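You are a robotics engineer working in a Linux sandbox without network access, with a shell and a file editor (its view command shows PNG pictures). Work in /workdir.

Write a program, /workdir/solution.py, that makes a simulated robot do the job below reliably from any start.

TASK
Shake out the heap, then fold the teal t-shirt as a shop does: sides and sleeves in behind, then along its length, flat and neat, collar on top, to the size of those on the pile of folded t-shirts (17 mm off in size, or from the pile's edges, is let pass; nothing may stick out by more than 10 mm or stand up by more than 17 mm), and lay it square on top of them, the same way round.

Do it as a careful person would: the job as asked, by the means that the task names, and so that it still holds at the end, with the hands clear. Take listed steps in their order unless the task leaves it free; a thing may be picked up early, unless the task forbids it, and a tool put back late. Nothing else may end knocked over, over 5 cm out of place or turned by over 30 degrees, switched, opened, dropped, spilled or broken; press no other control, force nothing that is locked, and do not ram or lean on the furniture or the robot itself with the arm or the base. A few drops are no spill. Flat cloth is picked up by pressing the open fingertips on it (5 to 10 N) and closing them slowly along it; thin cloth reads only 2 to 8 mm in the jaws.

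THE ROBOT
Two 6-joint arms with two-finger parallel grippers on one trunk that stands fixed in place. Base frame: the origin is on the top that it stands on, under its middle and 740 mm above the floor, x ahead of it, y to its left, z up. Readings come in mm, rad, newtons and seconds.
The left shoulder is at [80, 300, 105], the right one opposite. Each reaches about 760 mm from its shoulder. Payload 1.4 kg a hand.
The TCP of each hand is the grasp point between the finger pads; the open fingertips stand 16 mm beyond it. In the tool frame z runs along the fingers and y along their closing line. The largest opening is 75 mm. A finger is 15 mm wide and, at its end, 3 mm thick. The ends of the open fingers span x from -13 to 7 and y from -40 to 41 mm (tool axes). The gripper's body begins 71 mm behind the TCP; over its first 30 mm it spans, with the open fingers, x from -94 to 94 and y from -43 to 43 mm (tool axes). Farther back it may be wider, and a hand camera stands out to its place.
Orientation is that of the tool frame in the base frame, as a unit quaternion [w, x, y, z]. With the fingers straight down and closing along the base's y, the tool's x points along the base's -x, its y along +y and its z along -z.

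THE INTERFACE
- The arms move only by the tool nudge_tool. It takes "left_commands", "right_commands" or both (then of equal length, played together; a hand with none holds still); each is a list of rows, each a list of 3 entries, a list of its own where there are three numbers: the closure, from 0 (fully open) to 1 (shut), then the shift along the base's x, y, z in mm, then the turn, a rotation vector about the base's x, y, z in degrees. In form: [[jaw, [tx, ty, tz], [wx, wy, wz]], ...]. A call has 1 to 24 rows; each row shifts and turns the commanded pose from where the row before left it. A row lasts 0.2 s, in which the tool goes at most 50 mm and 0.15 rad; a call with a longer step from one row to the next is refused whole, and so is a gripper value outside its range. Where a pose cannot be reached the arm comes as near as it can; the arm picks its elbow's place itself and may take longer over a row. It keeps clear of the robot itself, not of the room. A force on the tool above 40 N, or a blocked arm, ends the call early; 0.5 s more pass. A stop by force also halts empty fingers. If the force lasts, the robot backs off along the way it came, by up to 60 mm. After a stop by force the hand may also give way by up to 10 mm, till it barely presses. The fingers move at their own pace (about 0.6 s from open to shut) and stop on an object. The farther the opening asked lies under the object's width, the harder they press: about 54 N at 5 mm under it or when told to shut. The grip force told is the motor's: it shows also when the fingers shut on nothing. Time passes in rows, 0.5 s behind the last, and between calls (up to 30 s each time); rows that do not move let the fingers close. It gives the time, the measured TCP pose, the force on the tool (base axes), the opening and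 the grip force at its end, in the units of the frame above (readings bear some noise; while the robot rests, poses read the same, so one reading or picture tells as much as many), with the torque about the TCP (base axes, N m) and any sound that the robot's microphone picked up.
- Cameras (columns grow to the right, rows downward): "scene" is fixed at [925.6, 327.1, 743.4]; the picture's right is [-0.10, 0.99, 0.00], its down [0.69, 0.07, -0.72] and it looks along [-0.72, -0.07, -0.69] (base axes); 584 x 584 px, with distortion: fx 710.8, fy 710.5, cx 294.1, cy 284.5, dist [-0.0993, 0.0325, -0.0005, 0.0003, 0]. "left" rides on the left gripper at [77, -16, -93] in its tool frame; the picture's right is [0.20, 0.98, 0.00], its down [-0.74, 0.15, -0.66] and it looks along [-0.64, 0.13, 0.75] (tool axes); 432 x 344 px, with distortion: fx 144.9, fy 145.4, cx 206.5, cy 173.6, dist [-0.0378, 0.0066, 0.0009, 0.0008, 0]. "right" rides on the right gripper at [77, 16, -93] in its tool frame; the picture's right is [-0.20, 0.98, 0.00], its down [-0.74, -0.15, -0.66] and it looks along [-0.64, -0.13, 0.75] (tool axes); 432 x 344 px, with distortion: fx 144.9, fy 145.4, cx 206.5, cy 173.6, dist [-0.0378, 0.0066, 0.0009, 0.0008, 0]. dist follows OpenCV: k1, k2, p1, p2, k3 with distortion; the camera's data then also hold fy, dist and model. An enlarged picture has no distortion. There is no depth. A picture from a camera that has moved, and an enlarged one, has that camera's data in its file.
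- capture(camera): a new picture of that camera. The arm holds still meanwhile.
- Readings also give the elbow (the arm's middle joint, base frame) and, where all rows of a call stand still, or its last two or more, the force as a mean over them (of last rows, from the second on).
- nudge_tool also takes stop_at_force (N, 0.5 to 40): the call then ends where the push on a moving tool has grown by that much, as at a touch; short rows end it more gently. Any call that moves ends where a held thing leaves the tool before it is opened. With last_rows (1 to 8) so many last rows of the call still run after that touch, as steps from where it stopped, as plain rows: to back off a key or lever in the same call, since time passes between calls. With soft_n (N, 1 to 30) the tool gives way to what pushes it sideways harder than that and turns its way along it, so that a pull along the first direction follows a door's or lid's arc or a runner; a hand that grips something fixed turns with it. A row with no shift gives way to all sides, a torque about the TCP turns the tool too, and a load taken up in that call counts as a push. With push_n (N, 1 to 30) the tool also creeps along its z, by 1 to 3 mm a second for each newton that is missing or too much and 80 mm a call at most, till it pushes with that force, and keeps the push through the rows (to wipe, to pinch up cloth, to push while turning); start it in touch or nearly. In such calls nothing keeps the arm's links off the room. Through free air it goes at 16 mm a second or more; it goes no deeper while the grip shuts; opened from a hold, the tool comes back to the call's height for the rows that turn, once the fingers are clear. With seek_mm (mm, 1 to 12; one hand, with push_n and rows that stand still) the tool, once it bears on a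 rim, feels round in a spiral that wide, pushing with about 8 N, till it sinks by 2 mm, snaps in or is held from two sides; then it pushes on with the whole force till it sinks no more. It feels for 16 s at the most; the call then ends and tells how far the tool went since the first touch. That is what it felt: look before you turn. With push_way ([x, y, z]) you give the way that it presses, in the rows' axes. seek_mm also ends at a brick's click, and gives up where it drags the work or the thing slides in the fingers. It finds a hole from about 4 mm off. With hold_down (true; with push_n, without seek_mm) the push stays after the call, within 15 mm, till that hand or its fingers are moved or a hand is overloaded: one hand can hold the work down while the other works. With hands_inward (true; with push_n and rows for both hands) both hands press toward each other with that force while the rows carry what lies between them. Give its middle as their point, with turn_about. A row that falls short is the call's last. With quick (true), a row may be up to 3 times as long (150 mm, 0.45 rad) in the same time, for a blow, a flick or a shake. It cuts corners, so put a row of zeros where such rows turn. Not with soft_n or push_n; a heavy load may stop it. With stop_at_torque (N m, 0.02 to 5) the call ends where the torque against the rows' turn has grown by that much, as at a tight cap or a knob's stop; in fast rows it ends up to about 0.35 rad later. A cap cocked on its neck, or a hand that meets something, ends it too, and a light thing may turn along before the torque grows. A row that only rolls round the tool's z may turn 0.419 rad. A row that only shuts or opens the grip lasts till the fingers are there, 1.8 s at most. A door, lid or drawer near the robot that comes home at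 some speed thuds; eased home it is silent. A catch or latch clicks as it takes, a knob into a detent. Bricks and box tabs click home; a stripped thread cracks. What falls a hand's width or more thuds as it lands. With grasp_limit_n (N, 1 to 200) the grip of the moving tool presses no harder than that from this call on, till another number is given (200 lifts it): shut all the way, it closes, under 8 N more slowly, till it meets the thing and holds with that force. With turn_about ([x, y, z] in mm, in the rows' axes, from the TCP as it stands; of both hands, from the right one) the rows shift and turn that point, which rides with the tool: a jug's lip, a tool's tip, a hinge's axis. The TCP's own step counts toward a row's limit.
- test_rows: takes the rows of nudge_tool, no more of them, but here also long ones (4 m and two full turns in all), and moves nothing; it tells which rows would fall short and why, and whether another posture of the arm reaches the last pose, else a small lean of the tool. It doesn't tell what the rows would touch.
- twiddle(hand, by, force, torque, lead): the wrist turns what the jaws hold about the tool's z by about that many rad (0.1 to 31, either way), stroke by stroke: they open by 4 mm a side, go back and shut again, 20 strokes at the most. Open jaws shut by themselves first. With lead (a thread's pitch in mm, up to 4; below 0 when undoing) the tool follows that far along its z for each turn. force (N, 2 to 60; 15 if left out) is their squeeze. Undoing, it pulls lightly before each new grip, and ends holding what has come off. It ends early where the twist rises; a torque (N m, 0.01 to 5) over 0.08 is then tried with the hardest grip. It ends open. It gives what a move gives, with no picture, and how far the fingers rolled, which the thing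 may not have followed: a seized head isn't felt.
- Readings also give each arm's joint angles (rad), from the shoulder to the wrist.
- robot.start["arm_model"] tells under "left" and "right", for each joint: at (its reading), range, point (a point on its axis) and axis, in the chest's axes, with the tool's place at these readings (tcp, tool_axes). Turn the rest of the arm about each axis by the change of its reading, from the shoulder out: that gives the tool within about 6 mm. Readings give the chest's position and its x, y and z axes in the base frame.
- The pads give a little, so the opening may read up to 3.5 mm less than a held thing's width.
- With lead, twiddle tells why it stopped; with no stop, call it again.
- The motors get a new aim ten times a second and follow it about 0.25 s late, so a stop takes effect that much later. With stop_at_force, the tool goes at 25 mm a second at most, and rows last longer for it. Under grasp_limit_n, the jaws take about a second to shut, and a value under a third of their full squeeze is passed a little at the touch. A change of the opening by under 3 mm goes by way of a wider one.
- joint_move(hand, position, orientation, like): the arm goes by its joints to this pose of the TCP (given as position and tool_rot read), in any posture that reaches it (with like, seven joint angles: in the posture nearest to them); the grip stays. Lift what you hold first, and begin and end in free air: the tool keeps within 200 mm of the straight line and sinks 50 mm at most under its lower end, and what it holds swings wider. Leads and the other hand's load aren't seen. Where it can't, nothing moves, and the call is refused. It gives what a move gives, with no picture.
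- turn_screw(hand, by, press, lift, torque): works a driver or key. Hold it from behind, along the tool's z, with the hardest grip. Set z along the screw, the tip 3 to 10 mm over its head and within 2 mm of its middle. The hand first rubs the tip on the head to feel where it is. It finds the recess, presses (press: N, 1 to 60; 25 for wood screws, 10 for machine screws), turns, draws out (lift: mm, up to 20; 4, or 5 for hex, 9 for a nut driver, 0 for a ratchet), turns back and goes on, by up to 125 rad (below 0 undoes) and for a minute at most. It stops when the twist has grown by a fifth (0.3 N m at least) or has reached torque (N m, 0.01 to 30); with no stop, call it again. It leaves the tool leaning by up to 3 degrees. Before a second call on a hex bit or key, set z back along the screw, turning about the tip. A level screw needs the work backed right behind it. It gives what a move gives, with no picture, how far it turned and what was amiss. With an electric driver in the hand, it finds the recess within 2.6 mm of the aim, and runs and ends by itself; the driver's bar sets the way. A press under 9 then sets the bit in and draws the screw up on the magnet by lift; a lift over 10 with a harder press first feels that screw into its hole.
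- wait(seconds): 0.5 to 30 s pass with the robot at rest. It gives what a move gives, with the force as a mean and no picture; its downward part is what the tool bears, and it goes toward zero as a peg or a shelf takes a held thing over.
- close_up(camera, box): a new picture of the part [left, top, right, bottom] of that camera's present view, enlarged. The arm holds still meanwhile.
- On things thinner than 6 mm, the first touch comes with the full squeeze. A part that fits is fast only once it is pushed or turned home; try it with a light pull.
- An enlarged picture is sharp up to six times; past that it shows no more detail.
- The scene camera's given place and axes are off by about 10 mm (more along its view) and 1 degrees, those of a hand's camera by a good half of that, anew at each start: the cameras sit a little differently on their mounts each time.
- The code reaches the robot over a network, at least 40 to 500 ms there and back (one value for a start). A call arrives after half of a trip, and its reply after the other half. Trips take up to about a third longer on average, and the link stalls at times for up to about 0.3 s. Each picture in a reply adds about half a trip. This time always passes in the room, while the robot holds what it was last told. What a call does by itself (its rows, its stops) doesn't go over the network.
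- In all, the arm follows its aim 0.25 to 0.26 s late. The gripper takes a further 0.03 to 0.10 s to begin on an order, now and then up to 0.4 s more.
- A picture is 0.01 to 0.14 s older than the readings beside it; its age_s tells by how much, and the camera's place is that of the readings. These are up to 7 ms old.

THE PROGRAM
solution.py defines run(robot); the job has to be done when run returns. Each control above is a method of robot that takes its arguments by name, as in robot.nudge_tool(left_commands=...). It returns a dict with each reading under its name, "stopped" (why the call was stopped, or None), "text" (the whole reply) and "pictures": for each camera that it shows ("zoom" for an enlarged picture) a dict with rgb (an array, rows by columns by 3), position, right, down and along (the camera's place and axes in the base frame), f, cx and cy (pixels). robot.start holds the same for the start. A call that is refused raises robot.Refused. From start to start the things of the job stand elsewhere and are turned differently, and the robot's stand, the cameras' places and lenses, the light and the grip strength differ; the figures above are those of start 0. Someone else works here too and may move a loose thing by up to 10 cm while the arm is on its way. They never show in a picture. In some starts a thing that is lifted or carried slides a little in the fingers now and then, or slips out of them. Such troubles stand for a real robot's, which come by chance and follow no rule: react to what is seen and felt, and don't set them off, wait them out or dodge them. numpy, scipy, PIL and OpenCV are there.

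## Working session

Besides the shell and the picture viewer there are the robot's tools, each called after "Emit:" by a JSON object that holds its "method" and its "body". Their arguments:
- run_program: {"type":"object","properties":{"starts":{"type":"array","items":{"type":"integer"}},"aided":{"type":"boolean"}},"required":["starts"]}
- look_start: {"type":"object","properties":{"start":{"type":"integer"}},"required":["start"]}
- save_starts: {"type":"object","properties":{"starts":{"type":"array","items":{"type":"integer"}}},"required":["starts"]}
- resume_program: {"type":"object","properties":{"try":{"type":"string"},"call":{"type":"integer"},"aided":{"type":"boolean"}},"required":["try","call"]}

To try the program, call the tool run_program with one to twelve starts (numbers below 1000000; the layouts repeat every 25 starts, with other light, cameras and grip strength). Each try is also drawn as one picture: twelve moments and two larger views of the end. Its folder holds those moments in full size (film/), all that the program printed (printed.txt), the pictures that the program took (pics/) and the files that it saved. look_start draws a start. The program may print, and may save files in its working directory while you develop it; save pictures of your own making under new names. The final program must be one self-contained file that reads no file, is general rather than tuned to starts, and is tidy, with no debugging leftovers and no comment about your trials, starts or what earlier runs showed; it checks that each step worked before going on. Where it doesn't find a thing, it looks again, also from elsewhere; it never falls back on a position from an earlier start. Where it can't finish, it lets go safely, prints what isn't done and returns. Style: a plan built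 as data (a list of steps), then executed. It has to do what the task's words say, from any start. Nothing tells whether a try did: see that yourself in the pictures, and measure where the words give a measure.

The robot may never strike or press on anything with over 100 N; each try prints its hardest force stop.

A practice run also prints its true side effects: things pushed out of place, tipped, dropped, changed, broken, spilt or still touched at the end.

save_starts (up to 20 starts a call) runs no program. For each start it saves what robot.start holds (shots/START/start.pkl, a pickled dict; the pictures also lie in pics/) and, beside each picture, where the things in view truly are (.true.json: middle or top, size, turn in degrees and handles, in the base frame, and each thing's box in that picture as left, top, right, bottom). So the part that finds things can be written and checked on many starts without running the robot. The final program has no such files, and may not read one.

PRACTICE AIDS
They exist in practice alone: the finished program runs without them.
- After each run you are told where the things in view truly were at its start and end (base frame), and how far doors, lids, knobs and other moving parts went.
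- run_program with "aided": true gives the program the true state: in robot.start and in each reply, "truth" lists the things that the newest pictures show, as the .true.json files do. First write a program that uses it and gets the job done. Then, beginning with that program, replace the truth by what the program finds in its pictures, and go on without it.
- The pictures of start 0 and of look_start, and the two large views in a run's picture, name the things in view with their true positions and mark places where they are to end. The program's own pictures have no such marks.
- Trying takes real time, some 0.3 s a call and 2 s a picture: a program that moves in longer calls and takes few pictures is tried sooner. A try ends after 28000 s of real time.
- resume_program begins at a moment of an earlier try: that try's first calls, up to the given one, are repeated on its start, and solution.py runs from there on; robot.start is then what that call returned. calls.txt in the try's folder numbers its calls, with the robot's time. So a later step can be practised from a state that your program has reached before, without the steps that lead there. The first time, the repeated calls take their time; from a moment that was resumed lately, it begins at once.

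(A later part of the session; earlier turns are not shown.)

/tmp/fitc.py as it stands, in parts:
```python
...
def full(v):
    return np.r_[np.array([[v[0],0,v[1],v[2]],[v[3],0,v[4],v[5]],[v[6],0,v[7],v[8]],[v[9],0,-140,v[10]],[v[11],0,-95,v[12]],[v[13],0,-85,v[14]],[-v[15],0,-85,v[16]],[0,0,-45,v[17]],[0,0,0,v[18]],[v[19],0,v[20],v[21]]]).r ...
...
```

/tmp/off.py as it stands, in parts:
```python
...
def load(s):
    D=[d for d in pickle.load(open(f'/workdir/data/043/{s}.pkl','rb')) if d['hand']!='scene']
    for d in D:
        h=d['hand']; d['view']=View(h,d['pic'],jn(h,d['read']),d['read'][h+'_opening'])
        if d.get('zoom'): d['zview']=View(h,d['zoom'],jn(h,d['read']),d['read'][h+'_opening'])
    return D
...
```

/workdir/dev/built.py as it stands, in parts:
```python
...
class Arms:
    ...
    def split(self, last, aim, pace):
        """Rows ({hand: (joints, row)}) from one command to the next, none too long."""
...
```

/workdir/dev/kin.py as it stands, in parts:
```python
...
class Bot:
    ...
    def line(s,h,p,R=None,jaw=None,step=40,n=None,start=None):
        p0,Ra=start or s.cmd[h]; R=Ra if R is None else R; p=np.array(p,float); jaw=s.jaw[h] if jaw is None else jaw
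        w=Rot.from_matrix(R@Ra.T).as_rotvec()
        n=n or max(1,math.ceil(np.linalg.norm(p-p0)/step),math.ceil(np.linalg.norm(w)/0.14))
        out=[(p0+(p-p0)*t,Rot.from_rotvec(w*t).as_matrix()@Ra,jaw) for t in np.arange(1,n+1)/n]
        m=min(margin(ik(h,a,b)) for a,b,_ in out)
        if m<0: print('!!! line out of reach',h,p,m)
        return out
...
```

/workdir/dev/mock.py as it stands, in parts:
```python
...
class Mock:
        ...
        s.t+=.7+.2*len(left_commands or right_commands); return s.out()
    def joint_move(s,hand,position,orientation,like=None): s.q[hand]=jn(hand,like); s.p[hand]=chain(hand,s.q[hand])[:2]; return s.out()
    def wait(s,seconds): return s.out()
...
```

View /workdir/dev/m1.png

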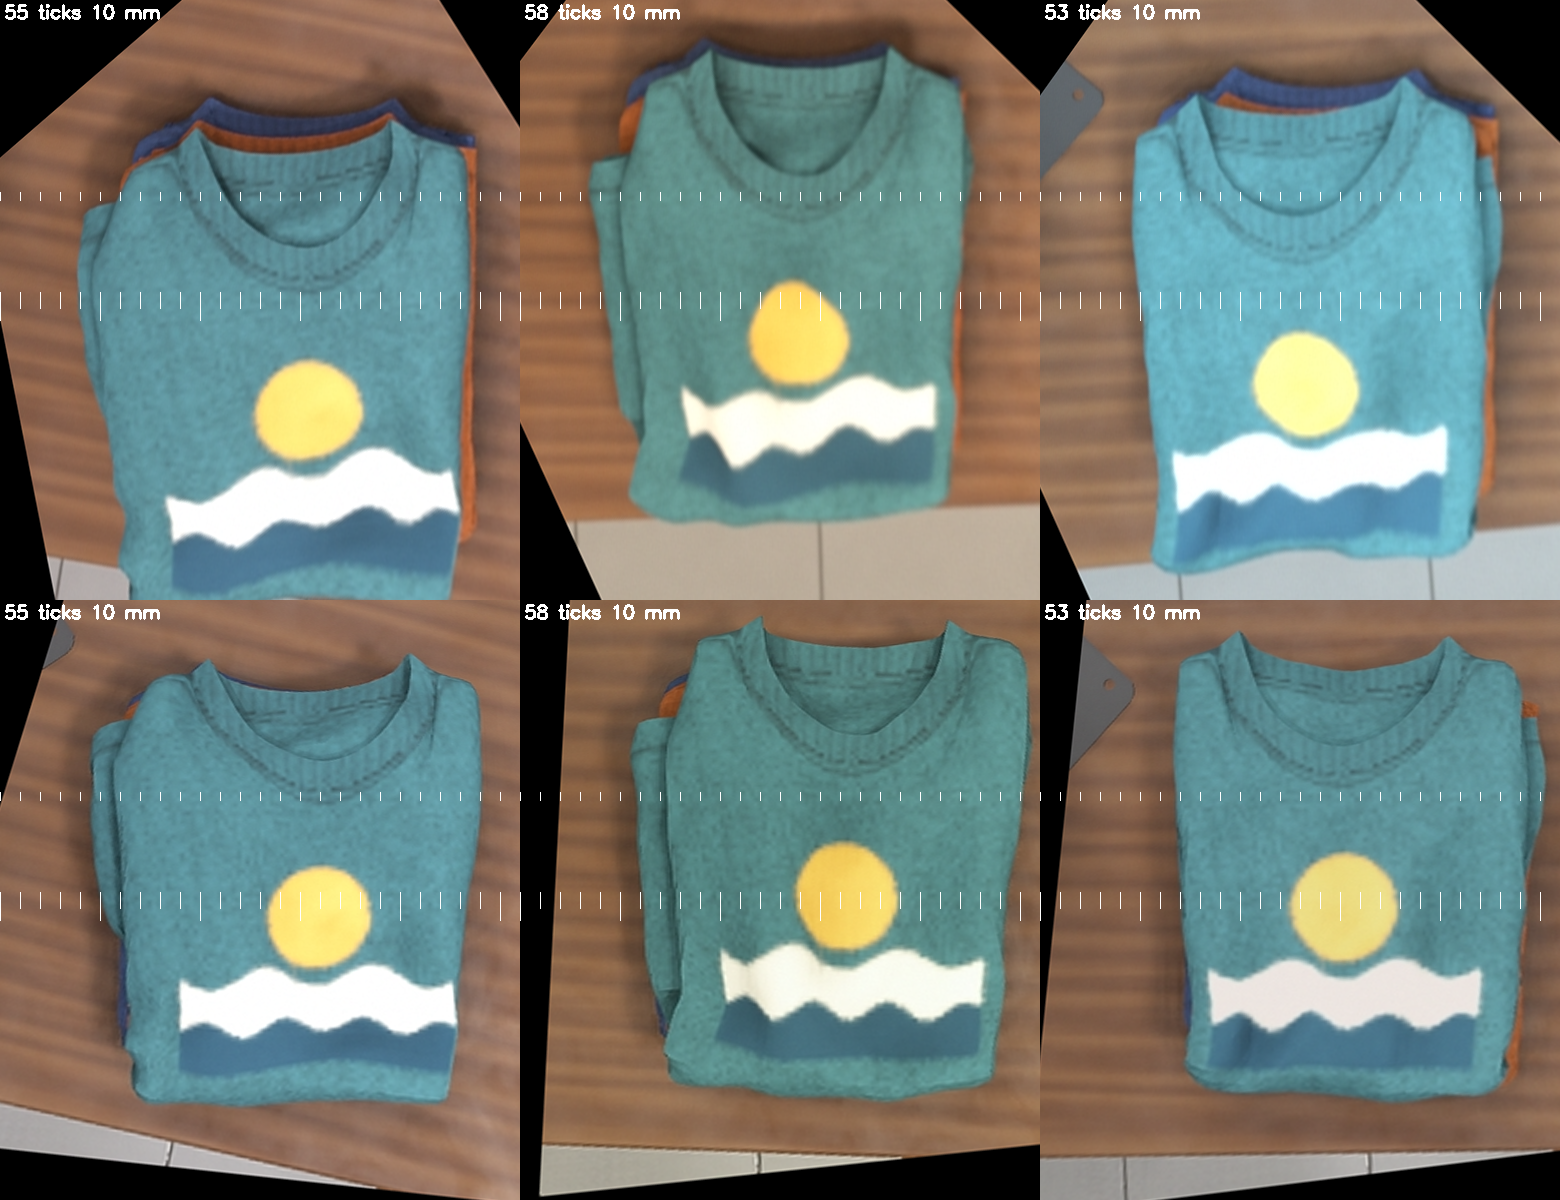

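```bash
cd /workdir; python - <<'E'
import cv2,glob,numpy as np,os,json
O={50:((248,-124),37),51:((255,-186),35),52:((260,-157),22),54:((257,-171),60),56:((267,-187),50),57:((231,-106),49),59:((204,-88),55),55:((269,-171),55)}
K=1.6;t=[]
for s,(o,a) in O.items():
    f=sorted(glob.glob(f'runs/059_start{s}/pics/*_zoom.png'),key=lambda f:int(os.path.basename(f).split('_')[0]))[-1]
    d=json.load(open(f[:-4]+'.json')); im=cv2.imread(f); a=np.radians(a+90)
    P=np.array(d['position']);A=np.array([d['right'],d['down'],d['along']])
    v,u=np.mgrid[:520,:448]; ah=(260-v)/K; le=(224-u)/K-8
    W=np.dstack([o[0]+ah*np.cos(a)-le*np.sin(a),o[1]+ah*np.sin(a)+le*np.cos(a),np.full(ah.shape,58.)]); L=(W-P)@A.T
    r=cv2.remap(im,(d['cx']+d['f']*L[...,0]/L[...,2]).astype('f4'),(d['cy']+d['f']*L[...,1]/L[...,2]).astype('f4'),cv2.INTER_CUBIC)
    for x in range(0,448,16):
        for y in (170,380): cv2.line(r,(x,y),(x,y+7),(255,255,255),1)
    cv2.putText(r,f'{s} ticks 10 mm',(4,18),0,.6,(255,255,255),2); t.append(r)
cv2.imwrite('dev/m1.png',np.vstack([np.hstack(t[:4]),np.hstack(t[4:])]))
E
grep -h "trouble" runs/059_start*/printed.txt | sed 's/row [0-9]* ([a-z]* hand)//' | sort | uniq -c; grep -lE "left the tool|slipped" runs/059_start*/printed.txt
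```

```text
      3   trouble: an arm fell short
      6   trouble: stopped in : the held thing left the tool; the commanded pose is now the measured one
      1   trouble: the cloth slipped out
      2   trouble: the fingers caught too little cloth
runs/059_start51/printed.txt
runs/059_start57/printed.txt
runs/059_start63/printed.txt
runs/059_start74/printed.txt
```

View /workdir/dev/m1.png

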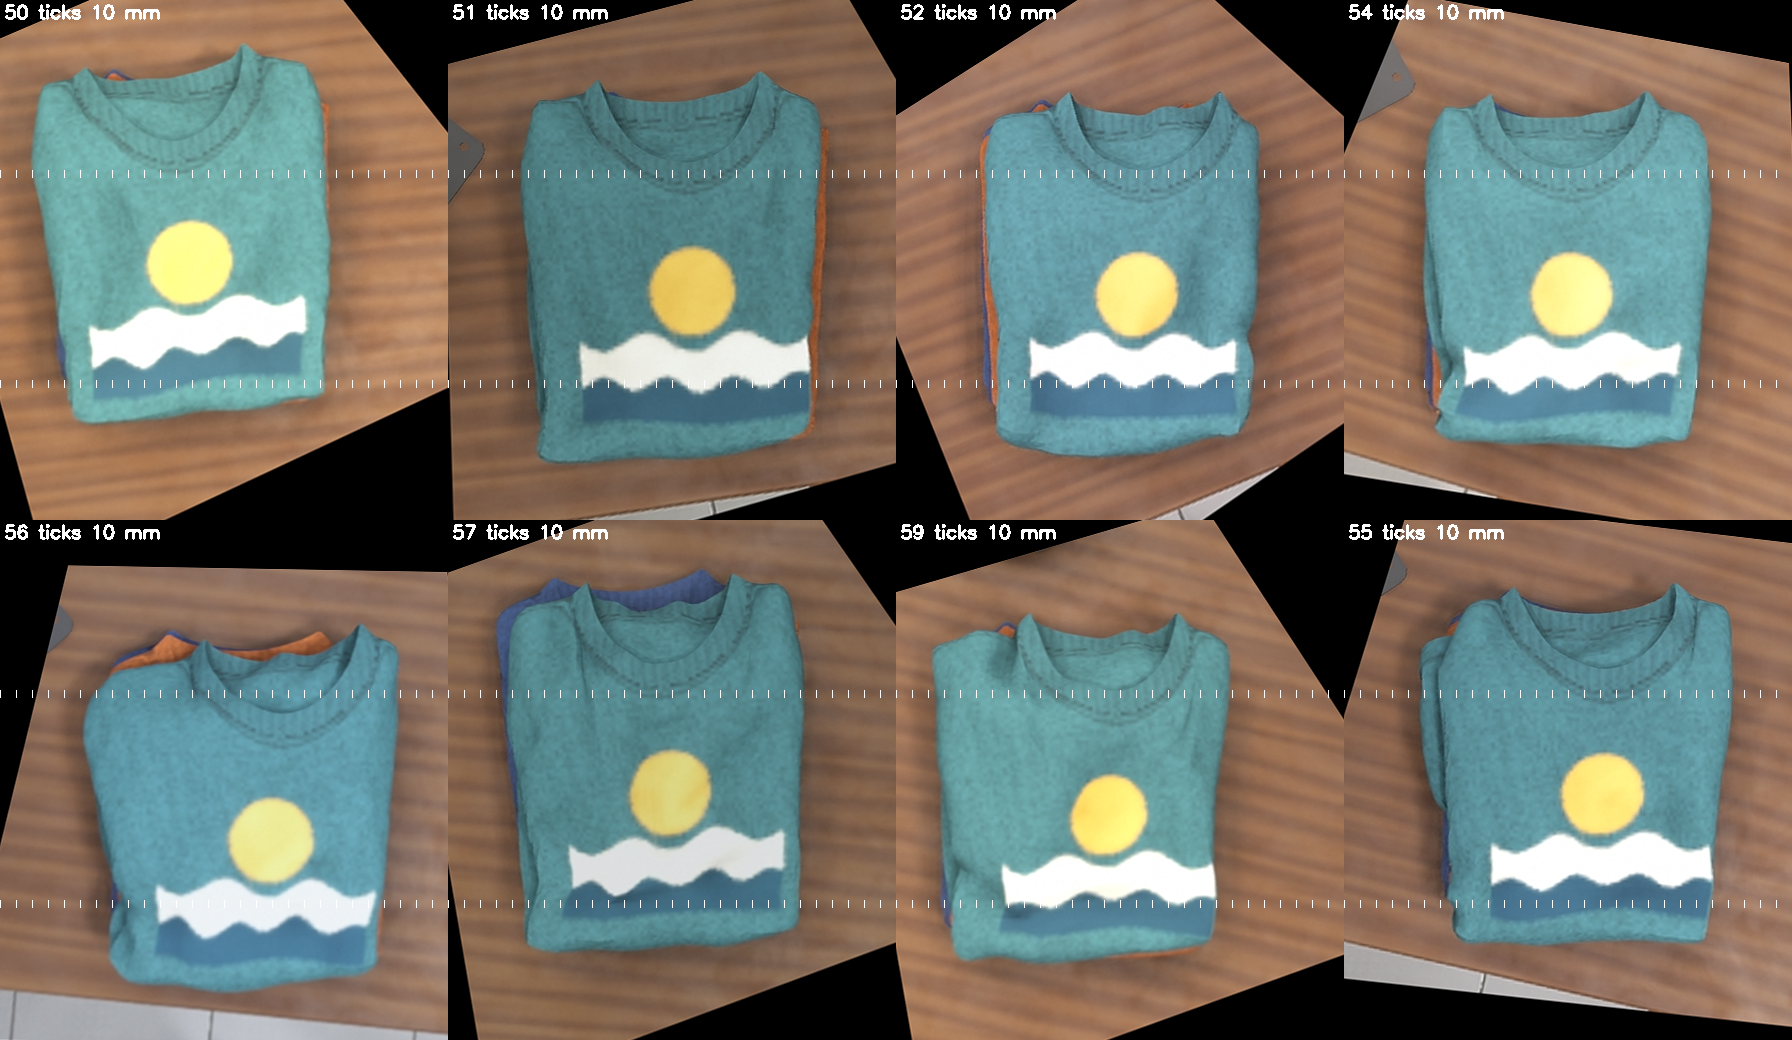

